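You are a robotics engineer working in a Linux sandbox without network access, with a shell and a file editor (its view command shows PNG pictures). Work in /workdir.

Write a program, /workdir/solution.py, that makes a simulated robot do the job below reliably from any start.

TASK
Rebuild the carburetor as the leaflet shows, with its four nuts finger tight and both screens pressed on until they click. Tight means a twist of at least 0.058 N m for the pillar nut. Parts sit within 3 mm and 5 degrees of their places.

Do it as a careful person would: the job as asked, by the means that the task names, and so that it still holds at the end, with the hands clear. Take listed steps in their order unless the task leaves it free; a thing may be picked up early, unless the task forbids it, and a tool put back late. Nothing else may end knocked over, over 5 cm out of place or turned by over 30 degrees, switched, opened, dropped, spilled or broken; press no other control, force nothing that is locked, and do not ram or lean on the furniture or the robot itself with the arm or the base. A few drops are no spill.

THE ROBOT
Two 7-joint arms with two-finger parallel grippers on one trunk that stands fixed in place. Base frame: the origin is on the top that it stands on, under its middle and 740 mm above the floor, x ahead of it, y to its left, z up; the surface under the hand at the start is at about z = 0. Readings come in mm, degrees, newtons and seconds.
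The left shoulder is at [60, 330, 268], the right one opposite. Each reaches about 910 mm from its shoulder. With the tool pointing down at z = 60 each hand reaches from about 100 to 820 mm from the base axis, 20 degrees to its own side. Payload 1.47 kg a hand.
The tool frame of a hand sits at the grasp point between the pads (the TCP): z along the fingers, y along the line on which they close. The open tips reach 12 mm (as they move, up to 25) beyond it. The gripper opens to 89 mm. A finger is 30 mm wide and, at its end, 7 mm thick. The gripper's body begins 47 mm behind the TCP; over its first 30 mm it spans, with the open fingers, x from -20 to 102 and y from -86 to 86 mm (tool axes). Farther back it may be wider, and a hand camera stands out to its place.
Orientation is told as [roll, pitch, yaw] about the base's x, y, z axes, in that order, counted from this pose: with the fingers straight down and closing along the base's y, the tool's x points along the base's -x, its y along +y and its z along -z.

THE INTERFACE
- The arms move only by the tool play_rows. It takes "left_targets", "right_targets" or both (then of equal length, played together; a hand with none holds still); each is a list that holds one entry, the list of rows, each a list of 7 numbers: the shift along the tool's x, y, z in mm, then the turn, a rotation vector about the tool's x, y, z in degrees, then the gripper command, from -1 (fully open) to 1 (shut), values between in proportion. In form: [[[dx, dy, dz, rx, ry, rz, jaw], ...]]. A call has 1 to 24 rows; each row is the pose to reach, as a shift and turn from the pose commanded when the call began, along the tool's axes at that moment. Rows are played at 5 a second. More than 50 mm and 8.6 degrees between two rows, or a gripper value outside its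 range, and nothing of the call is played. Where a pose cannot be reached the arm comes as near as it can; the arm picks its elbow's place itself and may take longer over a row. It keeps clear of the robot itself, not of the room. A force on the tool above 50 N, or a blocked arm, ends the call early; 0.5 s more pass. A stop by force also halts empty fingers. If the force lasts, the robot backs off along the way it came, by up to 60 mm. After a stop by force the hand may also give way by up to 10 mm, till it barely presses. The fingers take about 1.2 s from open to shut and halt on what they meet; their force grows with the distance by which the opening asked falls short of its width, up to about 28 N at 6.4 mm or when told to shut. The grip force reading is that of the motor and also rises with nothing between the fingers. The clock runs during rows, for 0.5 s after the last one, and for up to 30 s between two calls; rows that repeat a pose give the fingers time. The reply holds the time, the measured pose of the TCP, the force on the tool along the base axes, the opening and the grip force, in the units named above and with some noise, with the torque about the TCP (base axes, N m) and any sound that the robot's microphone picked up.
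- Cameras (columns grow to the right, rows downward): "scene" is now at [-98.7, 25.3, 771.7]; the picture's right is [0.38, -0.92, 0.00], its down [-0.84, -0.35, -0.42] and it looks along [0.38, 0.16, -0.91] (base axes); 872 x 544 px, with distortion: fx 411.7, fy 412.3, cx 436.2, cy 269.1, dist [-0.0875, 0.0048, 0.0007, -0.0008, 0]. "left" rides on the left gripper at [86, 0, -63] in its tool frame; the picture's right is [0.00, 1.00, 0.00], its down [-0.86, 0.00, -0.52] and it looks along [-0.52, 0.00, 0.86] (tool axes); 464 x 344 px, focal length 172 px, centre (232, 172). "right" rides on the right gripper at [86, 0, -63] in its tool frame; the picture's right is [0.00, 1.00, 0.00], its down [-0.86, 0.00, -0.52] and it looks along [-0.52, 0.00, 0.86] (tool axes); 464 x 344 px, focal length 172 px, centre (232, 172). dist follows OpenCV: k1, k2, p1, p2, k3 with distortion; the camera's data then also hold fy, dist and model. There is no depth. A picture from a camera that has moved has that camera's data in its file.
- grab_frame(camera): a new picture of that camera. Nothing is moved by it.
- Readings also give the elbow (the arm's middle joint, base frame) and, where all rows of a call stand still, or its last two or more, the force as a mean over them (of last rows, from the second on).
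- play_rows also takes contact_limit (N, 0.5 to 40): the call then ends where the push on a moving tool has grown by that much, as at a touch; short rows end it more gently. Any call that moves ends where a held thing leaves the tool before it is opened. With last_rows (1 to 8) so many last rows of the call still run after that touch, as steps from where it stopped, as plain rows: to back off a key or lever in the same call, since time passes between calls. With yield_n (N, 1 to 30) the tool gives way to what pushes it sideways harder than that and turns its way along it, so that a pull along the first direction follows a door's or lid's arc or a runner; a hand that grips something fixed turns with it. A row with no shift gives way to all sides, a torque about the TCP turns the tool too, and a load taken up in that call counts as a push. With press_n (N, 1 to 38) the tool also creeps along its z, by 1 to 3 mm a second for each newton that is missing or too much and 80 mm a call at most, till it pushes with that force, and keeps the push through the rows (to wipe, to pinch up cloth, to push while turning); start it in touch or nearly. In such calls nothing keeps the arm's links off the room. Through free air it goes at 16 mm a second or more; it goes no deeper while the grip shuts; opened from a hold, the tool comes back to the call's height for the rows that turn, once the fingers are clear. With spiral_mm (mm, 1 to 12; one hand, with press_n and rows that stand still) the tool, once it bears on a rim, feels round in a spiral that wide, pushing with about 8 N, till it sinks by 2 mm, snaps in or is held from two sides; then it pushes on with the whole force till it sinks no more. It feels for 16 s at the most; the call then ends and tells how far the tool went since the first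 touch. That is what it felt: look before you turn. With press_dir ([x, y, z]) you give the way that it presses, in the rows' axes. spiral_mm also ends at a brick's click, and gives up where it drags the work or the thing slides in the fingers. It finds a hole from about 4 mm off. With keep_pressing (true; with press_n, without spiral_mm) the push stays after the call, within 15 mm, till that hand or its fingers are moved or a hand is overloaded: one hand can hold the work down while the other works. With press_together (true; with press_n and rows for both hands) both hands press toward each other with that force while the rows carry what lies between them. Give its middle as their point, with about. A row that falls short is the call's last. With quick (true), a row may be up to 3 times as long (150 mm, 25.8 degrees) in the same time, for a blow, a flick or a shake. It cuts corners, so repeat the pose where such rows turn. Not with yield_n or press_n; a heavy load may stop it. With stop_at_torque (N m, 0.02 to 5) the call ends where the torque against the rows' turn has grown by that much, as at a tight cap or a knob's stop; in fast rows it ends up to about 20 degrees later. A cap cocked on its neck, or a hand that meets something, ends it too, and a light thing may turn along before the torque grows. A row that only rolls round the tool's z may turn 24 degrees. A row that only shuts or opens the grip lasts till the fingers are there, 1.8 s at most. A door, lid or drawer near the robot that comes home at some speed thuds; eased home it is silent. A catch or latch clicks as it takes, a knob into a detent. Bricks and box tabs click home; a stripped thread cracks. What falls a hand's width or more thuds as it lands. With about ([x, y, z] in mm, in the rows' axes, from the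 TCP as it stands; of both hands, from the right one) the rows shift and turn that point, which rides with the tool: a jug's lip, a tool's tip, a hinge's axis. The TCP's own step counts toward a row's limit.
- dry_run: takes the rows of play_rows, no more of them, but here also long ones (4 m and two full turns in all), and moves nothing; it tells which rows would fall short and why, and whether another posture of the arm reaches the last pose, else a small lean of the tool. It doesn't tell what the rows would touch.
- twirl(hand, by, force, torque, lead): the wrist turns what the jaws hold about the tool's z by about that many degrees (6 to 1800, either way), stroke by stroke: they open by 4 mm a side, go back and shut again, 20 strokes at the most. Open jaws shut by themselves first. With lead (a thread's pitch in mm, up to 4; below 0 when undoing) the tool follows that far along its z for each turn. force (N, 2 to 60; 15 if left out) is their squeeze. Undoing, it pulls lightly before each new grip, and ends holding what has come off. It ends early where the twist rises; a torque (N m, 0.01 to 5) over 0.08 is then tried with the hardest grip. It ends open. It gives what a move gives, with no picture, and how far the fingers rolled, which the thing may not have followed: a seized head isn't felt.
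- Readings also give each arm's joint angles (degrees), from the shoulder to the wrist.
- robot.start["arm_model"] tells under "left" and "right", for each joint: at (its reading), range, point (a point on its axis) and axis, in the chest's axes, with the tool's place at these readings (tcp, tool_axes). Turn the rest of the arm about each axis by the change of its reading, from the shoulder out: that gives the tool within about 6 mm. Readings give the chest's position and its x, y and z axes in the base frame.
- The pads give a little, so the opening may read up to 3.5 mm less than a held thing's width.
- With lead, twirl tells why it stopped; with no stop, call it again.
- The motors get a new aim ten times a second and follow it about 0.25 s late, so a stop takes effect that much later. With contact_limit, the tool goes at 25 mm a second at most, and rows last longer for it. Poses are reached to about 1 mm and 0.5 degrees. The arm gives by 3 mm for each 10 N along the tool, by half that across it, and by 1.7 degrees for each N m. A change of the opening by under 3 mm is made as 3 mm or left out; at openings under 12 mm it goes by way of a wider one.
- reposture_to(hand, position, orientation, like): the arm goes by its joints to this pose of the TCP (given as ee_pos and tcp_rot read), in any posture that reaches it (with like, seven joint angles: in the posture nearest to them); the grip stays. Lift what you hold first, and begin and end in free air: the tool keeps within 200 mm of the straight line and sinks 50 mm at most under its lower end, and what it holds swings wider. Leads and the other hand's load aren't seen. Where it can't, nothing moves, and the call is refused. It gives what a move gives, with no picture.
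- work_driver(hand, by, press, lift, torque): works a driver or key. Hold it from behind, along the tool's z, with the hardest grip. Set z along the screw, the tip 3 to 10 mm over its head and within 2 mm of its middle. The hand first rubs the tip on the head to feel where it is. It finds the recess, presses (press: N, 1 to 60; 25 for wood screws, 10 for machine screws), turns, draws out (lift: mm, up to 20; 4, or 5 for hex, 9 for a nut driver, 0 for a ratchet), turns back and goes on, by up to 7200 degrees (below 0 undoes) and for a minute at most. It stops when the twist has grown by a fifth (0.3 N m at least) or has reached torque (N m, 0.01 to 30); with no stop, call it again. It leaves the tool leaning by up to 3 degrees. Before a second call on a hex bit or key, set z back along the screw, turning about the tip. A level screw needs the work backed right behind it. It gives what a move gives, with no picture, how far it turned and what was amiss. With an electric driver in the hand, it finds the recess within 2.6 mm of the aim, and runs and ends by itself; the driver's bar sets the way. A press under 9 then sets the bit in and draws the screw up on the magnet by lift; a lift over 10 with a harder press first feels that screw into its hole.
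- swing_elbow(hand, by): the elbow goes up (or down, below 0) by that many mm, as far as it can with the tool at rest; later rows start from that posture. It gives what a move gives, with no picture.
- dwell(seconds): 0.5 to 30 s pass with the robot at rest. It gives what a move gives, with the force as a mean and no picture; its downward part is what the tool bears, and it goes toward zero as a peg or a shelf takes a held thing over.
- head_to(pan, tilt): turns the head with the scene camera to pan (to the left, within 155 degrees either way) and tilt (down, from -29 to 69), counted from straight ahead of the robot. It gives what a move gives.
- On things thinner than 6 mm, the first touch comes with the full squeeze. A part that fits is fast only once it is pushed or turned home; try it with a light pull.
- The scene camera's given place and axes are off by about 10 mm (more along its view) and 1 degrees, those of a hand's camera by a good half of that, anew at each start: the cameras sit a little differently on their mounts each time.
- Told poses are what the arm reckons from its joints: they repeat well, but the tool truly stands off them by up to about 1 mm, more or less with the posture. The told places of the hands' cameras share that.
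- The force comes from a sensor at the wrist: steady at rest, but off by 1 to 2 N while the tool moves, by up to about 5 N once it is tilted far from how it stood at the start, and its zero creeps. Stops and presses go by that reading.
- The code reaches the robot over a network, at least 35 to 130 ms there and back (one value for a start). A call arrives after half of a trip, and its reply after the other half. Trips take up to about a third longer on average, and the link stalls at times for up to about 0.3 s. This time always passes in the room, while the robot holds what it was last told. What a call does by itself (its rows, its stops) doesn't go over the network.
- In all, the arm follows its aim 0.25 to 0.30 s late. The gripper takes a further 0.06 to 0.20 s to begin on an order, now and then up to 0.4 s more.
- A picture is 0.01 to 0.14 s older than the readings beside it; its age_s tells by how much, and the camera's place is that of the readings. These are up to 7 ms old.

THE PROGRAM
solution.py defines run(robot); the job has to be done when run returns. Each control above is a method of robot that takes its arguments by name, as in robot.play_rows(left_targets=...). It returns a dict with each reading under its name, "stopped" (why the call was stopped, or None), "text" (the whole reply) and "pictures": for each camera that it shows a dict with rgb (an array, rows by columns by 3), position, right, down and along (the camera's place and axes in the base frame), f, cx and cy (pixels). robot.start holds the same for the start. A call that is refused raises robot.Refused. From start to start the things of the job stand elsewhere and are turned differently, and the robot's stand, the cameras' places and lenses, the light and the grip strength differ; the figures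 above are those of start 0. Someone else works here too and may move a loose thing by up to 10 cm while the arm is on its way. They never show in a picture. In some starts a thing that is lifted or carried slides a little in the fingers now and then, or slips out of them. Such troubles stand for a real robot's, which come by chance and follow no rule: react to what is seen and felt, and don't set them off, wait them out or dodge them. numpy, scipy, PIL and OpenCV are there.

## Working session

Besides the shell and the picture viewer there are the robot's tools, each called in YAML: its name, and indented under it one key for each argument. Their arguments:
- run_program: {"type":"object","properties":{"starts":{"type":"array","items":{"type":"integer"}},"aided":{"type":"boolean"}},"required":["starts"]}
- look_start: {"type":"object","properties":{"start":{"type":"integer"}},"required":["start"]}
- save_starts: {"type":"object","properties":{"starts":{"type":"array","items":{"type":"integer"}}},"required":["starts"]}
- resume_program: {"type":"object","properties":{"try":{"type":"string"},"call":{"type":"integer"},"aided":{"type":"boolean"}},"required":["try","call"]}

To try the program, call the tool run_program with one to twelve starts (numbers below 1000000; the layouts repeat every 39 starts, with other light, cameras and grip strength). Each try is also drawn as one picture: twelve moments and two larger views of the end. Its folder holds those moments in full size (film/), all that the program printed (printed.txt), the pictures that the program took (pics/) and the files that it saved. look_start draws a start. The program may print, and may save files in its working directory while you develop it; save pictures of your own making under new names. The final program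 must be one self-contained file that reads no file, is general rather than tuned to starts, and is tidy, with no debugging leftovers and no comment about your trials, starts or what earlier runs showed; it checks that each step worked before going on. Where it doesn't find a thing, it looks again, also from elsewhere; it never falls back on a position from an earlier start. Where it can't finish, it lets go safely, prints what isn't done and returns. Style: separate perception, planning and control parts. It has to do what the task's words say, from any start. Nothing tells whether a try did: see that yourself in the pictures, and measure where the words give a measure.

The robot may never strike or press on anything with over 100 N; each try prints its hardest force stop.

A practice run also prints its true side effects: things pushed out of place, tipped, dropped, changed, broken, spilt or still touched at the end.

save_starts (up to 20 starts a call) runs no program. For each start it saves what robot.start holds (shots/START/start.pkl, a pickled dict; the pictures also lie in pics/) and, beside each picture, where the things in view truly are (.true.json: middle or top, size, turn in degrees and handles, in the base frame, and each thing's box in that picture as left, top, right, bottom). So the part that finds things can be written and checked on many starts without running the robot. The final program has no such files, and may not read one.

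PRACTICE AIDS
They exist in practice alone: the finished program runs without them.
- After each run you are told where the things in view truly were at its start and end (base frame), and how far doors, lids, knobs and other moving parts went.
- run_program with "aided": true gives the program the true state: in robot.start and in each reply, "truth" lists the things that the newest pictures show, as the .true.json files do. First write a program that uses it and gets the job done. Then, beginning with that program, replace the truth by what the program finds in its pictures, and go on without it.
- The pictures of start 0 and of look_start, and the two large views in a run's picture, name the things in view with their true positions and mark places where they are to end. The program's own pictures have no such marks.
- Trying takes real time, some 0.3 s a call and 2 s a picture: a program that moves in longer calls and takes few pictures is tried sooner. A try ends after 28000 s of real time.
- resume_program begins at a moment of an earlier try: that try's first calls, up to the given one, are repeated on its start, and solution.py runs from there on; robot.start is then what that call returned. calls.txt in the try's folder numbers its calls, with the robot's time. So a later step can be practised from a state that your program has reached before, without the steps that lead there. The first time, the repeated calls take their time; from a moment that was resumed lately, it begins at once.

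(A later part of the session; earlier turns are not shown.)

```bash
cd /workdir/dev; cat p0_head.py p1_shape.py p2_hand.py
```

```text
"""Rebuilds the carburetor: finds the body and its parts, then fits them in the leaflet's order.

Lengths are in mm and angles in degrees. A pose is a 4 x 4 matrix in the robot's base frame.
"""
from dataclasses import dataclass
from functools import lru_cache

import cv2
import numpy as np
from scipy.spatial.transform import Rotation

# ======================================================================================
# Geometry
# ======================================================================================

UP = np.array([0.0, 0.0, 1.0])


def unit(v):
    return v / np.maximum(np.linalg.norm(v, axis=-1, keepdims=True), 1e-12)


def wrap(angle, period=360):
    return (angle + period / 2) % period - period / 2


def pose_of(position=(0, 0, 0), axes=np.eye(3)):
    pose = np.eye(4)
    pose[:3, :3], pose[:3, 3] = axes, position
    return pose


def shift(x=0.0, y=0.0, z=0.0):
    return pose_of((x, y, z))


def turn(x=0.0, y=0.0, z=0.0):
    """The turn by a rotation vector."""
    return pose_of(axes=Rotation.from_rotvec([x, y, z], degrees=True).as_matrix())


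def inverse(pose):
    return pose_of(-pose[:3, :3].T @ pose[:3, 3], pose[:3, :3].T)


def carry(pose, points):
    """Points given in a pose's frame, or in each of a stack of poses, told in the outer frame."""
    moved = np.asarray(points, float) @ np.swapaxes(pose[..., :3, :3], -1, -2)
    return moved + (pose[:3, 3] if pose.ndim == 2 else pose[:, None, :3, 3])


def nudged(pose, step):
    """The pose shifted by step[:3] and turned about its own origin by step[3:], in the outer axes."""
    return pose_of(pose[:3, 3] + step[:3], turn(*step[3:6])[:3, :3] @ pose[:3, :3])


def raised(pose, by):
    return shift(z=by) @ pose


def between(a, b, share):
    """The pose that lies that share of the way from a to b."""
    return nudged(a, share * np.r_[b[:3, 3] - a[:3, 3], rotation_vector(b @ inverse(a))])


def rotation_vector(pose):
    return Rotation.from_matrix(pose[:3, :3]).as_rotvec(degrees=True)


def heading(pose):
    return np.degrees(np.arctan2(pose[1, 0], pose[0, 0]))


def lean(pose):
    """The angle between a pose's z and the vertical, either way up."""
    return np.degrees(np.arccos(min(1.0, abs(pose[2, 2]))))


def apart(a, b):
    """The level distance between two poses."""
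    return float(np.linalg.norm(a[:2, 3] - b[:2, 3]))


class Box:
    """A solid between two corners."""

    def __init__(self, low, high):
        self.low, self.high = np.minimum(low, high), np.maximum(low, high)
        self.middle, self.half = (self.low + self.high) / 2, (self.high - self.low) / 2
        self.span = np.linalg.norm(np.abs(self.middle) + self.half)

    def skin(self, pitch):
        """Points spread over the box's faces."""
        ticks = [np.linspace(-1, 1, int(np.ceil(2 * half / pitch)) + 1) for half in self.half]
        grid = np.stack(np.meshgrid(*ticks), -1).reshape(-1, 3)
        return self.middle + self.half * grid[np.abs(grid).max(1) == 1]

    def distance(self, points):
        d = np.abs(points - self.middle) - self.half
        return np.linalg.norm(np.maximum(d, 0), axis=-1) + np.minimum(d.max(-1), 0)

    def blocks(self, eye, points):
        """Which points the box hides from the eye."""
        way = points - eye
        way = np.where(np.abs(way) < 1e-9, 1e-9, way)
        a, b = (self.low - eye) / way, (self.high - eye) / way
        enter, leave = np.minimum(a, b).max(-1), np.maximum(a, b).min(-1)
        return (enter < leave) & (enter < 1) & (leave > 0)


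class Drum:
    """An upright cylinder, cone or tube."""

    def __init__(self, radius, foot, top, bore=0.0, top_radius=None, at=(0, 0)):
        self.radius, self.foot, self.top, self.bore, self.at = radius, foot, top, bore, np.array(at, float)
        self.top_radius = radius if top_radius is None else top_radius
        widest = max(radius, self.top_radius)
        self.low, self.high = np.r_[self.at - widest, foot], np.r_[self.at + widest, top]
        self.span = np.hypot(np.hypot(*at) + widest, max(abs(foot), abs(top)))

    def distance(self, points):
        r, z = np.linalg.norm(points[..., :2] - self.at, axis=-1), points[..., 2]
        side = r - np.interp(z, (self.foot, self.top), (self.radius, self.top_radius))
        if self.bore:
            side = np.maximum(side, self.bore - r)
        end = np.maximum(self.foot - z, z - self.top)
        return np.hypot(np.maximum(side, 0), np.maximum(end, 0)) + np.minimum(np.maximum(side, end), 0)


# ======================================================================================
# What the things look like
# ======================================================================================

DARK_INSIDE, DARK_OUTSIDE, EITHER = 1, -1, 0


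def ring(radius, z, at=(0, 0), shade=EITHER, skip=0.0):
    """Edge samples round a level circle: rows of point, tangent and the side that is darker."""
    a = np.linspace(0, 2 * np.pi, int(np.clip(radius * 3, 16, 48)), endpoint=False) + 0.05
    a = a[np.abs(np.sin(a)) >= skip]
    o = np.zeros_like(a)
    return np.c_[at[0] + radius * np.cos(a), at[1] + radius * np.sin(a), o + z, -np.sin(a), np.cos(a), o, o + shade]


def line(start, end, shade=EITHER, pitch=3.0):
    start, way = np.array(start, float), np.subtract(end, start)
    count = max(2, round(np.linalg.norm(way) / pitch))
    points = start + way * ((np.arange(count) + 0.5) / count)[:, None]
    return np.c_[points, np.tile([*unit(way), shade], (count, 1))]


def frame(x0, x1, y0, y1, z, corner=0.0, shade=EITHER, pitch=3.0):
    """Edge samples along a level rectangle, without its rounded corners."""
    c = corner
    sides = [((x0 + c, y0), (x1 - c, y0)), ((x1, y0 + c), (x1, y1 - c)),
             ((x1 - c, y1), (x0 + c, y1)), ((x0, y1 - c), (x0, y0 + c))]
    return np.vstack([line((*a, z), (*b, z), shade, pitch) for a, b in sides])


class Shape:
    """The solids that make up a thing, and the edges that a camera can see on it."""

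    def __init__(self, solids, edges=(np.zeros((0, 7)),), walls=()):
        self.solids, self.edges, self.walls = solids, np.vstack(edges), [(*wall, 0, 0)[:6] for wall in walls]
        self.span = max(solid.span for solid in solids)
        self.bounds = Box(np.min([solid.low for solid in solids], 0), np.max([solid.high for solid in solids], 0))
        self.radius = self.bounds.half[:2].max() * (1.25 if self.bounds.half[:2].min() > 60 else 1)

    def distance(self, points):
        return np.min([solid.distance(points) for solid in self.solids], axis=0)

    def seen_from(self, eye):
        """The fixed edges and the flanks of round walls that the thing itself doesn't hide."""
        edges = [self.edges]
        for radius, foot, top, shade, x, y in self.walls:
            spread = np.arccos(min(1.0, radius / max(np.hypot(eye[0] - x, eye[1] - y), 1e-6)))
            for side in (1, -1):
                a = np.arctan2(eye[1] - y, eye[0] - x) + side * spread
                ends = [(x + radius * np.cos(a), y + radius * np.sin(a), z) for z in (foot, top)]
                edges.append(line(*ends[::side], shade, 2.0))
        edges = np.vstack(edges)
        steps = np.geomspace(0.8, 70, 20)[:, None, None]
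        rays = edges[:, :3] + steps * unit(eye - edges[:, :3])
        return edges[self.distance(rays).min(0) > -0.25]


# The body's frame lies on its top face between the barrels, with x toward the float chamber.
DECK = 118.0
BARRELS = [(0, 45), (0, -45)]
MAIN_WELLS = [(17, 10.5), (17, -10.5)]
IDLE_WELLS = [(-14, 10.5), (-14, -10.5)]
PUMP_WELL = (72, -45)
CHAMBER = (70.2, 23)
STUDS = [(42, 45), (42, -45), (-42, 45), (-42, -45)]
BARE_DECK = [(38, 0, 0), (-35, 0, 0), (38, 20, 0), (-35, 20, 0), (45, -20, 0)]
STUD_TOP = 16.0
COVER_THICK = 6.0
FLANGE_THICK = 5.0


def body_shape():
    edges = [frame(-52, 92, -74, 74, 0, 13, pitch=5), frame(54.4, 86, -11.8, 57.8, 0, 2, DARK_INSIDE),
             ring(8.4, -1, PUMP_WELL, DARK_INSIDE)]
    edges += [ring(19.2, -1, at, DARK_INSIDE, skip=0.35) for at in BARRELS]
    edges += [ring(5.6, -1, at, DARK_INSIDE) for at in MAIN_WELLS]
    edges += [ring(4.7, -1, at, DARK_INSIDE) for at in IDLE_WELLS]
    return Shape([Drum(3.5, 0, STUD_TOP, at=at) for at in STUDS], edges)


def choke_shape():
    return Shape([Drum(18.3, 0, 26, 16.5)],
                 [ring(18.3, 25.5, shade=DARK_INSIDE), ring(18.3, 0.6, shade=DARK_INSIDE)],
                 [(18.3, 1, 25, DARK_INSIDE)])


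def booster_shape():
    edges = [ring(15.6, 24, shade=DARK_INSIDE, skip=0.2), ring(18.3, 23, skip=0.3), ring(18.3, 0.7),
             ring(7.3, 23, shade=DARK_OUTSIDE, skip=0.35), ring(5.6, 23, shade=DARK_INSIDE)]
    for s in (1, -1):
        edges.append(line((s * 22.8, -3.5, 24), (s * 22.8, 3.5, 24), pitch=1.4))
        for t in (1, -1):
            edges.append(line((s * 19, t * 4, 24), (s * 22.5, t * 4, 24), pitch=1.2))
            edges.append(line((s * 8.5, t * 1.6, 22), (s * 14.5, t * 1.6, 22), pitch=2.0))
    return Shape([Drum(18.3, 0, 23.5, 15.8), Drum(7.2, 4, 22.5, 5.7)], edges, [(18.3, 1, 22, EITHER)])


def emulsion_shape():
    return Shape([Drum(5, 34, 48), Drum(3.5, 6, 35), Drum(5, 0, 6)], [ring(5, 47.6)],
                 [(5, 35, 47, EITHER), (3.5, 21, 31, EITHER)])


def jet_shape():
    return Shape([Drum(4, 15, 28), Drum(2.7, 6, 16), Drum(4, 0, 6)], [ring(4.05, 27.5)], [(4.05, 17, 27, EITHER)])


def float_shape():
    return Shape([Box((-32, -13, 1), (32, 13, 28))],
                 [frame(-19.8, 19.8, -4.1, 4.1, 30, 0.7, DARK_OUTSIDE, 2),
                  frame(-32, 32, -13, 13, 28, 4, DARK_INSIDE, 4), frame(-32, 32, -13, 13, 1.2, 4, DARK_INSIDE, 4)])


def spring_shape():
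    return Shape([Drum(7.3, 0, 19.3)], [ring(7.5, 19.4), ring(5.2, 19.4, shade=DARK_INSIDE), ring(7.5, 0.8)],
                 [(7.5, 1, 19, EITHER)])


def plunger_shape():
    return Shape([Drum(5.3, 26, 36), Drum(3.8, 0, 30), Drum(7.9, 0, 12)],
                 [ring(5.3, 35.3), ring(7.9, 12), ring(7.9, 0.8)],
                 [(5.3, 27, 35, EITHER), (3.9, 14, 24, EITHER), (7.9, 1, 11, EITHER)])


def cover_shape():
    t = COVER_THICK
    edges = [frame(-52, 92, -74, 74, t, 13, pitch=6), ring(6.5, t, PUMP_WELL, DARK_INSIDE),
             ring(4.9, 24, (10, 0), DARK_INSIDE)]
    edges += [ring(18.2, t, at) for at in BARRELS] + [ring(3.5, t, at, DARK_INSIDE) for at in STUDS]
    return Shape([Box((-52, -74, 0), (92, 74, t)), Box((-6, -11, 0), (46, 11, 24)),
                  Box((56, -10, 0), (84, 56, 14)), Drum(7, 0, 33, at=CHAMBER)], edges)


def trumpet_shape():
    t, edges = FLANGE_THICK, [ring(24.6, 35.3)]
    for s in (1, -1):
        ear = ring(8.5, t, (s * 42, 0))
        edges += [ring(3.2, t, (s * 42, 0)), ear[s * ear[:, 0] > 44]]
        edges += [line((s * 10, k * 22.6, t), (s * 44.5, k * 8.1, t)) for k in (1, -1)]
    return Shape([Drum(20, 0, 22), Drum(20, 22, 35.5, top_radius=24.5), Box((-50, -8, 0), (50, 8, t)),
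                  Box((-28, -17, 0), (28, 17, t))], edges)


def nut_shape():
    corners = [(6.9 * np.cos(a), 6.9 * np.sin(a)) for a in np.radians(np.arange(0, 361, 60))]
    edges = [ring(7.5, 1.5)] + [line((*a, 46), (*b, 46), pitch=1.6) for a, b in zip(corners, corners[1:])]
    edges += [line((*a, 5), (*a, 44), pitch=4) for a in corners[:6]]
    return Shape([Drum(6.2, 0, 46), Drum(5, 46, 49, top_radius=2), Drum(7.4, 0, 1.5)], edges)


def screen_shape():
    return Shape([Drum(28, 0, 12), Drum(23, 12, 15), Drum(22, 15, 21, top_radius=8)],
                 [ring(28, 12, shade=DARK_INSIDE), ring(28, 0.4, shade=DARK_INSIDE), ring(23.1, 15.5, shade=DARK_OUTSIDE)])


def jet_block_shape():
    holes = [ring(5.4, 21.5, (x, 0), DARK_INSIDE) for x in (-69, -23, 23, 69)]
    return Shape([Box((-88, -18.5, 0), (88, 18.5, 21.5))], [frame(-88, 88, -18.5, 18.5, 21.5, 2, pitch=5), *holes])


def nut_block_shape():
    holes = [ring(8.9, 15.5, (x, y), DARK_INSIDE) for x in (-24, 24) for y in (-24, 24)]
    return Shape([Box((-43, -43, 0), (43, 43, 15.5))], [frame(-43, 43, -43, 43, 15.5, 2, pitch=5), *holes])


@dataclass(frozen=True, eq=False)
class Kind:
    """A sort of thing on the bench."""
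    name: str
    shape: Shape
    count: int
    level: float         # the height at which its clearest edges lie
    period: int = 0      # the turn after which it looks the same; 0 if it is round
    stands_at: float = 0.0
    metal: str = ""      # brass or steel, where the colour helps to tell a small thing


CHOKE = Kind("choke tube", choke_shape(), 2, 25.5)
BOOSTER = Kind("booster venturi", booster_shape(), 2, 23.5, 180)
EMULSION = Kind("emulsion tube", emulsion_shape(), 2, 47.6, stands_at=4.0, metal="brass")
JET = Kind("idle jet", jet_shape(), 2, 27.5, metal="steel")
FLOAT = Kind("float", float_shape(), 1, 29.0, 180)
SPRING = Kind("pump spring", spring_shape(), 1, 19.2, metal="steel")
PLUNGER = Kind("pump plunger", plunger_shape(), 1, 35.3, metal="brass")
COVER = Kind("cover", cover_shape(), 1, COVER_THICK, 360)
TRUMPET = Kind("trumpet", trumpet_shape(), 2, 35.3, 180)
NUT = Kind("pillar nut", nut_shape(), 4, 46.0, 60, metal="steel")
SCREEN = Kind("screen", screen_shape(), 2, 12.0)
JET_BLOCK = Kind("jet block", jet_block_shape(), 1, 21.5, 180)
NUT_BLOCK = Kind("nut block", nut_block_shape(), 1, 15.5, 90)
LARGE_KINDS = [COVER, JET_BLOCK, NUT_BLOCK, TRUMPET, SCREEN, FLOAT, BOOSTER, CHOKE]
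SMALL_KINDS = [NUT, EMULSION, SPRING, PLUNGER, JET]


@dataclass(eq=False)
class Thing:
    shape: Shape
    pose: np.ndarray
    kind: Kind = None

    def distance(self, points):
        return self.shape.distance(carry(inverse(self.pose), points))


BODY = body_shape()
BODY_BLOCK = Shape([Box((-52, -74, -DECK), (92, 74, 0)), Box((-52, -87, -DECK), (92, 87, 20 - DECK)),
                    Box((-30, -95, -DECK), (45, -70, -55))] + BODY.solids)

# The leaflet's frame lies at the middle of its lower edge and leans back with it.
LEAFLET_LEAN = turn(y=30)
LEAFLET = Shape([Box((0.5, -210, 0), (8, 210, 311))],
                [line((0, -210, 0), (0, 210, 0), pitch=8), line((0, 210, 0), (0, 210, 130), pitch=5),
                 line((0, -210, 130), (0, -210, 0), pitch=5)])


# The hand: its camera's nominal place, and how far the fingertips reach beyond the TCP.
CAMERA_MOUNT = pose_of((86, 0, -63), np.array([[0, 1, 0], [-0.8567, 0, -0.5158], [-0.5158, 0, 0.8567]]).T)
HAND_DOWN = turn(y=180)
FULL_GAP = 88.8


def tip_reach(gap):
    return float(np.interp(gap, (0, 22, 44, 56, 67, 78, FULL_GAP), (24.6, 25.2, 24.1, 22.4, 19.7, 16.3, 12.0)))


def finger_boxes(gap):
    """The fingers and their links in the tool frame."""
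    tip, inner = tip_reach(gap), gap / 2
    return [box for side in (1, -1) for box in (
        Box((-15.5, side * (inner - 0.3), tip - 11), (15.5, side * (inner + 8), tip + 0.5)),
        Box((-15.5, side * (inner - 0.3), tip - 44), (15.5, side * (inner + 14), tip - 9)),
        Box((-17, side * (inner + 2), -75), (17, side * (inner + 24), tip - 40)))]


@lru_cache(maxsize=32)
def hand_skin(gap):
    """Points all over the hand and its camera in the tool frame, closest at the fingertips."""
    housing = [Box((-26, -52, -95), (26, 52, -47)), Box((-38, -52, -150), (38, 52, -95)),
               Box((-52, -14, -112), (-26, 14, -83)), Box((64, -17, -92), (103, 17, -49)),
               Box((30, -10, -125), (80, 10, -90))]
    pitches = [4, 7, 12] * 2 + [13] * len(housing)
    return np.vstack([box.skin(pitch) for box, pitch in zip(finger_boxes(gap) + housing, pitches)])


def hand_at(x, y, z, yaw):
    """The tool pointing down, with its camera on the side of that heading."""
    return shift(x, y, z) @ turn(z=yaw + 180) @ HAND_DOWN
```

```bash
cd /workdir/dev; cat p3_view.py
```

```text
# ======================================================================================
# Perception
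# ======================================================================================

class View:
    """One picture with the pose of its camera, and of the hand that carries it."""

    def __init__(self, picture, camera, tool=None, gap=0.0):
        self.camera, self.tool, self.gap = camera, tool, gap
        self.focal = np.array([picture["f"], picture.get("fy", picture["f"])])
        self.centre = np.array([picture["cx"], picture["cy"]]) - 0.5
        self.lens = np.array([[self.focal[0], 0, self.centre[0]], [0, self.focal[1], self.centre[1]], [0, 0, 1]])
        rgb = np.ascontiguousarray(picture["rgb"])
        if "dist" in picture:
            rgb = cv2.undistort(rgb, self.lens, np.asarray(picture["dist"], float))
        self.size = np.array(rgb.shape[1::-1])
        self.tone = cv2.GaussianBlur(np.log(rgb.astype(np.float32) + TONE_FLOOR), (0, 0), 0.6)
        self.grain = edge_field(self.tone)
        self.screens = []
        if tool is not None:
            self.screens = [(inverse(tool), box) for box in finger_boxes(gap)]

    def pixels(self, in_camera):
        return in_camera[..., :2] / np.maximum(in_camera[..., 2:], 1.0) * self.focal + self.centre

    def project(self, points):
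        return self.pixels(carry(inverse(self.camera), points))

    def shows(self, points, border=4):
        """Which points lie in the picture with nothing known in front of them."""
        uv = self.project(points)
        good = ((uv > border) & (uv < self.size - 1 - border)).all(-1)
        for to_box, box in self.screens:
            good &= ~box.blocks(carry(to_box, self.camera[:3, 3]), carry(to_box, points))
        return good

    def detail(self, points):
        """The pixels a square mm with which level ground at some points shows; 0 where it is hidden or far aside."""
        local, height = carry(inverse(self.camera), points), self.camera[2, 3] - points[..., 2]
        steep = height > 0.55 * np.linalg.norm(local, axis=-1)
        return self.shows(points, 8) * steep * self.focal[0] ** 2 * height / np.maximum(local[..., 2], 10) ** 3

    def outline(self, shape, pose):
        """The visible edge samples of a shape, with their pixels and the normals there."""
        edges = shape.seen_from(carry(inverse(pose), self.camera[:3, 3]))
        edges = edges[self.shows(carry(pose, edges[:, :3]))]
        uv = self.project(carry(pose, edges[:, :3]))
        along = unit(self.project(carry(pose, edges[:, :3] + 0.1 * edges[:, 3:6])) - uv)
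        return edges, uv, along[:, ::-1] * [-1, 1]

    def match(self, shape, pose, reach):
        """For each visible edge sample, the picture's best edge within reach pixels across it."""
        edges, uv, normal = self.outline(shape, pose)
        if not len(edges):
            return np.zeros((0, 3)), np.zeros((0, 2)), np.zeros((0, 2)), np.zeros(0)
        offsets = np.arange(-reach - 0.5, reach + 0.51, 0.25)
        across = uv[:, None] + normal[:, None] * offsets[:, None]
        beside = normal[:, None, ::-1] * [1, -1]
        profile = sum(sample(self.tone, across + k * beside, cv2.INTER_CUBIC) for k in (-0.8, 0, 0.8)) / 3
        step, offsets = profile[:, 4:] - profile[:, :-4], offsets[2:-2]
        strength = np.sqrt((step ** 2).mean(-1))
        strength[step.mean(-1) * edges[:, 6:] < 0] = 0
        peak = np.zeros_like(strength, bool)
        peak[:, 1:-1] = (strength[:, 1:-1] >= strength[:, :-2]) & (strength[:, 1:-1] > strength[:, 2:])
        best = (peak * strength * np.exp(-(offsets / reach) ** 2)).argmax(1)
        rows = np.flatnonzero(peak[np.arange(len(best)), best])
        left, middle, right = (strength[rows, best[rows] + k] for k in (-1, 0, 1))
        offset = offsets[best[rows]] + 0.125 * (left - right) / (left - 2 * middle + right)
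        weight = middle ** 2 / (middle ** 2 + (2 * FAINT_EDGE) ** 2)
        return edges[rows, :3], uv[rows] + normal[rows] * offset[:, None], normal[rows], weight


TONE_FLOOR = 30.0
FAINT_EDGE = 0.025


def sample(image, uv, how=cv2.INTER_LINEAR):
    """The image's values at a two-dimensional table of pixels."""
    return cv2.remap(image, uv.astype(np.float32), None, how, borderMode=cv2.BORDER_REPLICATE)


def edge_field(tone, faint=FAINT_EDGE):
    """Each pixel's edge direction as a doubled angle, of length near 1 on a clear edge."""
    gx, gy = (cv2.Sobel(tone, cv2.CV_32F, *order, scale=1 / 8) for order in ((1, 0), (0, 1)))
    xx, yy, xy = (gx * gx).mean(-1), (gy * gy).mean(-1), (gx * gy).mean(-1)
    return np.dstack([xx - yy, 2 * xy]) / (xx + yy + faint ** 2)[..., None]


def doubled(normal):
    return np.stack([normal[..., 0] ** 2 - normal[..., 1] ** 2, 2 * normal[..., 0] * normal[..., 1]], -1)


def support(views, shape, pose, shifts=np.zeros((1, 3))):
    """How well the pictures' edges bear out a shape, up to 1, for each of some shifts of its pose."""
    total, count = np.zeros(len(shifts)), 0
    for view in views:
        edges, _, normal = view.outline(shape, pose)
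        if len(edges):
            uv = view.project(carry(pose, edges[:, :3]) + shifts[:, None])
            total += (sample(view.grain, uv) * doubled(normal)).sum((1, 2))
            count += len(edges)
    return total / max(count, 0.25 * len(shape.edges) * len(views), 1)


def align(views, shape, placed, spread, reaches, found=None):
    """Fits unknowns with the given spreads to the edges; placed(x, view) gives the poses of camera and shape.

    found may tell for each view where the shape shows in it to begin with.
    """
    spread = np.asarray(spread, float)
    x, free = np.zeros(len(spread)), np.flatnonzero(spread)

    def misses(x):
        parts = []
        for view, (points, uv, normal, _) in zip(views, matches):
            camera, pose = placed(x, view)
            parts.append(((view.pixels(carry(inverse(camera) @ pose, points)) - uv) * normal).sum(1))
        return np.concatenate(parts)

    for reach in reaches:
        found = found or [view.camera @ inverse(placed(x, view)[0]) @ placed(x, view)[1] for view in views]
        matches, found = [view.match(shape, pose, reach) for view, pose in zip(views, found)], None
        weight, miss = np.concatenate([m[3] for m in matches]), misses(x)
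        slope = np.stack([(misses(x + 0.01 * np.eye(len(x))[k]) - miss) / 0.01 for k in free], 1)
        step = np.zeros(len(free))
        for _ in range(6 * bool(len(miss))):
            scale = max(0.45, reach / 4, np.median(np.abs(miss + slope @ step)))
            w = weight / (scale ** 2 + (miss + slope @ step) ** 2) / 4
            normal_matrix = slope.T @ (slope * w[:, None]) + np.diag(spread[free] ** -2.0)
            step = -np.linalg.solve(normal_matrix, slope.T @ (w * miss) + x[free] / spread[free] ** 2)
        x[free] += step
    return x


def refine(views, shape, pose, spread, reaches=(3, 2, 1.5, 1.5)):
    """The pose near the given one that fits the pictures best."""
    return nudged(pose, align(views, shape, lambda x, view: (view.camera, nudged(pose, x)), spread, reaches))


def search(views, shape, pose, reach, pitch=1.0, yaws=(0,)):
    """The best supported pose within a level reach of the given one, and its support."""
    steps = np.arange(-round(reach / pitch), round(reach / pitch) + 1) * pitch
    shifts = np.stack(np.meshgrid(steps, steps, [0.0]), -1).reshape(-1, 3)
    scores = np.array([support(views, shape, nudged(pose, [0, 0, 0, 0, 0, yaw]), shifts) for yaw in yaws])
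    i, j = np.unravel_index(scores.argmax(), scores.shape)
    return nudged(pose, [*shifts[j], 0, 0, yaws[i]]), scores[i, j]


class Chart:
    """A grid on a level plane, onto which pictures are laid."""

    def __init__(self, low, high, pitch, size=None):
        self.low, self.pitch = np.array(low, float), pitch
        self.size = size or tuple(5 * int(n / 5 + 1) for n in (np.array(high) - self.low) / pitch)

    def points(self, z=0.0):
        x, y = np.meshgrid(*(self.low[k] + self.pitch * np.arange(self.size[k]) for k in (0, 1)))
        return np.stack([x, y, np.full_like(x, z)], -1)

    def lay(self, view, image, z):
        """An image of that view as it falls on the plane at height z."""
        plane = np.array([[self.pitch, 0, self.low[0]], [0, self.pitch, self.low[1]], [0, 0, z], [0, 0, 1]])
        return cv2.warpPerspective(image, view.lens @ (inverse(view.camera) @ plane)[:3], self.size,
                                   flags=cv2.INTER_LINEAR | cv2.WARP_INVERSE_MAP, borderMode=cv2.BORDER_REPLICATE)

    def response(self, grain, edges, yaw=0.0):
        """The support of level edges, turned by yaw, for their origin at each grid point."""
        spin = turn(z=yaw)
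        cells = np.round(carry(spin, edges[:, :3])[:, :2] / self.pitch).astype(int)
        half = np.abs(cells).max()
        kernel = np.zeros((2 * half + 1, 2 * half + 1, 2), np.float32)
        np.add.at(kernel, (cells[:, 1] + half, cells[:, 0] + half), -doubled(carry(spin, edges[:, 3:6])) / len(edges))
        return sum(cv2.filter2D(grain[..., k], -1, kernel[..., k], borderType=cv2.BORDER_CONSTANT) for k in (0, 1))

    def peaks(self, score, count, spacing):
        """The highest separate maxima, as level places with their cells."""
        score, found = score.copy(), []
        for _ in range(count):
            row, column = np.unravel_index(score.argmax(), score.shape)
            found.append((self.low + self.pitch * np.array([column, row]), (row, column)))
            cv2.circle(score, (int(column), int(row)), round(spacing / self.pitch), -9.0, -1)
        return found


def spot_body(view):
    """The body's most likely pose in one picture, and its support."""
    chart = Chart((50, -500), (750, 900), 2.0)
    grain = edge_field(cv2.GaussianBlur(chart.lay(view, view.tone, DECK), (0, 0), 0.8), 0.04)
    grain *= view.shows(chart.points(DECK))[..., None]
    yaws = np.arange(-45, 46, 3)
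    scores = np.array([chart.response(grain, BODY.edges, yaw) for yaw in yaws])
    (at, cell), = chart.peaks(scores.max(0), 1, 20)
    pose = shift(*at, DECK) @ turn(z=yaws[scores[:, cell[0], cell[1]].argmax()])
    pose = refine([view], BODY, pose, (8, 8, 10, 0, 0, 3), (5, 4, 3, 2, 1.5))
    seen = len(view.outline(BODY, pose)[0]) / len(BODY.edges)
    return pose, support([view], BODY, pose)[0] * min(1.0, seen / 0.7)


def calibrate(views, body):
    """The place of a hand's camera in the tool frame, the body's pose, and how well the two fit the views."""
    def placed(x, view):
        return view.tool @ mount(x), nudged(body, [x[6], x[7], 0, 0, 0, x[8]])

    def mount(x):
        return shift(*x[:3]) @ CAMERA_MOUNT @ turn(*x[3:6])

    found = []
    for view in views:
        starts = [search([view], BODY, raised(body, up), 27, 1.5, (-2, 0, 2)) for up in (-10, 0, 10)]
        found.append(refine([view], BODY, max(starts, key=lambda start: start[1])[0], (4, 4, 8, 1, 1, 2), (4, 3, 2)))
    x = align(views, BODY, placed, (8, 8, 8, 1, 1, 1, 15, 15, 3), (2, 3, 2, 1.5, 1.5), found)
    for view in views:
        view.camera = view.tool @ mount(x)
    body = placed(x, views[0])[1]
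    return mount(x), body, support(views, BODY, body)[0]


def best_views(views, point, count=5):
    detail = np.array([view.detail(np.array([point], float))[0] for view in views])
    return [views[k] for k in np.argsort(-detail)[:count] if detail[k] > 0.2 * detail.max()]


class Overlay:
    """Many views laid over each other on a level plane: what lies at its height adds up, the rest is blurred."""

    def __init__(self, views, chart):
        self.chart, self.patches = chart, []
        self.weight, coarse = np.full(chart.size[::-1], 0.05, np.float32), chart.points(22)[2::5, 2::5]
        for view in views:
            detail = cv2.erode(np.minimum(view.detail(coarse), 1).astype(np.float32), np.ones((3, 3)))
            x, y, width, height = cv2.boundingRect((detail > 0.12).astype(np.uint8))
            if width:
                patch = Chart(chart.low + 5 * chart.pitch * np.array([x, y]), None, chart.pitch, (5 * width, 5 * height))
                weight = np.kron(detail[y:y + height, x:x + width], np.ones((5, 5), np.float32))
                cells = np.s_[5 * y:5 * (y + height), 5 * x:5 * (x + width)]
                self.patches.append((view, patch, cells, weight))
                self.weight[cells] += weight

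    def mean(self, z, measure=lambda grain: grain):
        total = np.zeros((*self.weight.shape, 2), np.float32)
        for view, patch, cells, weight in self.patches:
            total[cells] += measure(edge_field(patch.lay(view, view.tone, z))) * weight[..., None]
        return total / self.weight[..., None]

    def outlines(self, kind, allowed, count):
        """The poses at which the level edges of a kind of thing show best."""
        edges = kind.shape.edges[(np.abs(kind.shape.edges[:, 2] - kind.level) < 2) & (kind.shape.edges[:, 5] == 0)]
        reach, grain = np.linalg.norm(edges[:, :2], axis=1).max(), self.mean(kind.level + kind.stands_at)
        score, turned = np.full(allowed.shape, -1, np.float32), np.zeros(allowed.shape)
        for yaw in np.arange(0, kind.period, 220 / reach) if reach > 30 else (0,):
            response = np.where(allowed, self.chart.response(grain, edges, yaw), -1)
            score, turned = np.maximum(score, response), np.where(response > score, yaw, turned)
        return [shift(*at, kind.stands_at) @ turn(z=turned[cell]) for at, cell in self.chart.peaks(score, count, 20)]

    def clutter(self, allowed, count, z=22.0):
        """The places, with a measure, where edges run in all directions as they do round a small thing."""
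        def crossing(grain):
            size = 4.5 / self.chart.pitch
            strength = cv2.GaussianBlur(np.linalg.norm(grain, axis=-1), (0, 0), size)
            spare = strength - np.linalg.norm(cv2.GaussianBlur(grain, (0, 0), size), axis=-1)
            return np.sqrt(np.maximum(spare, 0))[..., None]

        score = self.mean(z, crossing)[..., 0] ** 2
        score *= allowed & (score >= cv2.dilate(score, np.ones((5, 5))))
        return [(at, score[cell]) for at, cell in self.chart.peaks(score, count, 14) if score[cell] > 0]


def colour(views, points):
    """The median brightness, warmth (red over blue) and redness (red over green) at some points."""
    tones = np.vstack([sample(view.tone, view.project(points)[None])[0] - view.white for view in views])
    return np.median(np.c_[tones.mean(1), tones[:, 0] - tones[:, 2], tones[:, 0] - tones[:, 1]], axis=0)


def examine(views, kind, pose, reach, yaws):
    """The pose near the given one at which a thing of that kind fits the views best, and its support."""
    if reach > 4:
        pose, _ = search(views, kind.shape, pose, reach, 1.5, yaws[::2])
    pose, _ = search(views, kind.shape, pose, 2, 1.0, yaws)
    pose = refine(views, kind.shape, pose, (2, 2, 0.7, 0, 0, 4 * bool(kind.period)), (2, 1.5))
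    return pose, support(views, kind.shape, pose)[0]




def trial_yaws(kind):
    """The turns worth trying on a thing's proposed pose."""
    if kind in (COVER, JET_BLOCK, NUT_BLOCK, FLOAT):
        return range(-6, 7, 2)
    return range(0, kind.period or 1, 4 if kind is TRUMPET else 10)


def has_its_colour(views, kind, pose):
    warmth = colour(views, carry(pose, [(0, 0, kind.level - down) for down in (3, 6, 9)]))[1]
    return {"brass": warmth > 0.33, "steel": warmth < 0.4}.get(kind.metal, True)


def covered(things, points, margin):
    """Which level places lie in or near some things."""
    hit = np.zeros(points.shape[:-1], bool)
    for thing in things:
        near = np.linalg.norm(points[..., :2] - thing.pose[:2, 3], axis=-1) < thing.shape.span + margin
        probes = points[near] * [1, 1, 0] + [0, 0, 5]
        hit[near] |= (thing.distance(probes) < margin) | (np.linalg.norm(probes - thing.pose[:3, 3], axis=-1) < 18 * (
            thing.kind in LARGE_KINDS))
    return hit


def take_stock(views, low, high, is_bench, wanted, known=()):
    """The things that the views show on the bench between two corners; wanted tells how many of each kind."""
    found, overlay = [], Overlay(views, Chart(low, high, 2.0))
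    points = overlay.chart.points()
    free = is_bench(points) & ~covered(known, points, 8)
    for kind in (kind for kind in LARGE_KINDS if wanted.get(kind)):
        fits = []
        for pose in overlay.outlines(kind, free, wanted[kind] + 2):
            close = best_views(views, carry(pose, (0, 0, kind.level)), 6)
            if close:
                fits.append((*examine(close, kind, pose, 5, trial_yaws(kind))[::-1], kind))
        chosen = choose(fits, wanted, 0.45, 30)
        free &= ~covered(chosen, points, 8)
        found += chosen
    if not any(wanted.get(kind) for kind in SMALL_KINDS):
        return found

    overlay = Overlay(views, Chart(low, high, 1.25))
    points, others = overlay.chart.points(), [*known, *found]
    free = is_bench(points) & ~covered([thing for thing in others if thing.kind is not JET_BLOCK], points, 4)
    rack = covered([thing for thing in others if thing.kind is JET_BLOCK], points, 2)
    spots = [at for at, _ in overlay.clutter(free & ~rack, 4 + sum(wanted.get(kind, 0) for kind in SMALL_KINDS))]
    for kind in (kind for kind in SMALL_KINDS if wanted.get(kind)):
        allowed = free if kind is EMULSION else free & ~rack
        spots = [pose[:2, 3] for pose in overlay.outlines(kind, allowed, wanted[kind] + 2)] + spots
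    fits, tried = [], []
    for at in spots:
        close = best_views(views, (*at, 25), 6)
        if close and all(np.linalg.norm(at - other) > 3 for other in tried):
            tried.append(at)
            in_rack = covered([thing for thing in others if thing.kind is JET_BLOCK], np.array([[*at, 0]]), 2)[0]
            for kind in [EMULSION] if in_rack else SMALL_KINDS:
                pose, score = examine(close, kind, shift(*at, kind.stands_at * in_rack), 6, trial_yaws(kind))
                if has_its_colour(close, kind, pose):
                    fits.append((score, pose, kind))
    return found + choose(fits, wanted, 0.3, 14)


def choose(fits, wanted, least, spacing):
    """The best supported fits that lie apart, as things, and of each kind no more than are wanted."""
    chosen, taken = [], []
    for score, pose, kind in sorted(fits, key=lambda fit: -fit[0]):
        if score > least and all(apart(pose, other) > spacing for other in taken):
            taken.append(pose)
            if sum(thing.kind is kind for thing in chosen) < wanted.get(kind, 0):
                chosen.append(Thing(kind.shape, pose, kind))
                chosen[-1].score = score
            else:
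                note("  spare", kind.name, score, pose[:2, 3])
    return chosen


def find_leaflet(views, body):
    """The pose of the leaflet that leans behind the body."""
    foot = body @ shift(238, -35, -DECK)
    close = [view for y in (195, -195) for view in best_views(views, carry(foot, (0, y, 0)), 4)]
    starts = [search(close, LEAFLET, foot @ turn(z=yaw) @ LEAFLET_LEAN, 60, 2) for yaw in np.arange(-3, 3.1, 1)]
    return refine(close, LEAFLET, max(starts, key=lambda start: start[1])[0], (3, 3, 3, 0, 2, 2))


def locate(view, part, reach=6):
    """The pose near its known one at which a close view shows a part, or None."""
    yaws = range(-6, 7, 2) if part.kind.period or lean(part.pose) > 20 else (0,)
    pose, _ = search([view], part.shape, part.pose, reach, 1.0, yaws)
    pose = refine([view], part.shape, pose, (2, 2, 0, 0, 0, 4 * (len(yaws) > 1)), (2, 1.5))
    score = support([view], part.shape, pose)[0]
    note(" seen", pose[:3, 3] - part.pose[:3, 3], wrap(heading(pose) - heading(part.pose)), score)
    return pose if score > (0.22 if part.kind in SMALL_KINDS else 0.4) else None


def locate_in_hand(view, shape, held, turns):
    """The pose in the tool frame at which a view shows a held part, which may have slid, and its support."""
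    def placed(x, view):
        return view.camera, view.tool @ shift(*x[:3]) @ pad @ turn(y=x[3]) @ inverse(pad) @ held @ turn(z=x[4])

    pad = shift(z=tip_reach(view.gap) - 6)
    pose = placed(align([view], shape, placed, (1, 0.6, 0.3, 0.3, 2 * turns), (2, 1.5)), view)[1]
    return inverse(view.tool) @ pose, support([view], shape, pose)[0]


def deck_white(views, body):
    """The tone of the body's bare top face, against which a camera's colours are told."""
    return np.median(np.vstack([sample(view.tone, view.project(carry(body, BARE_DECK))[None])[0] for view in views]), 0)
```

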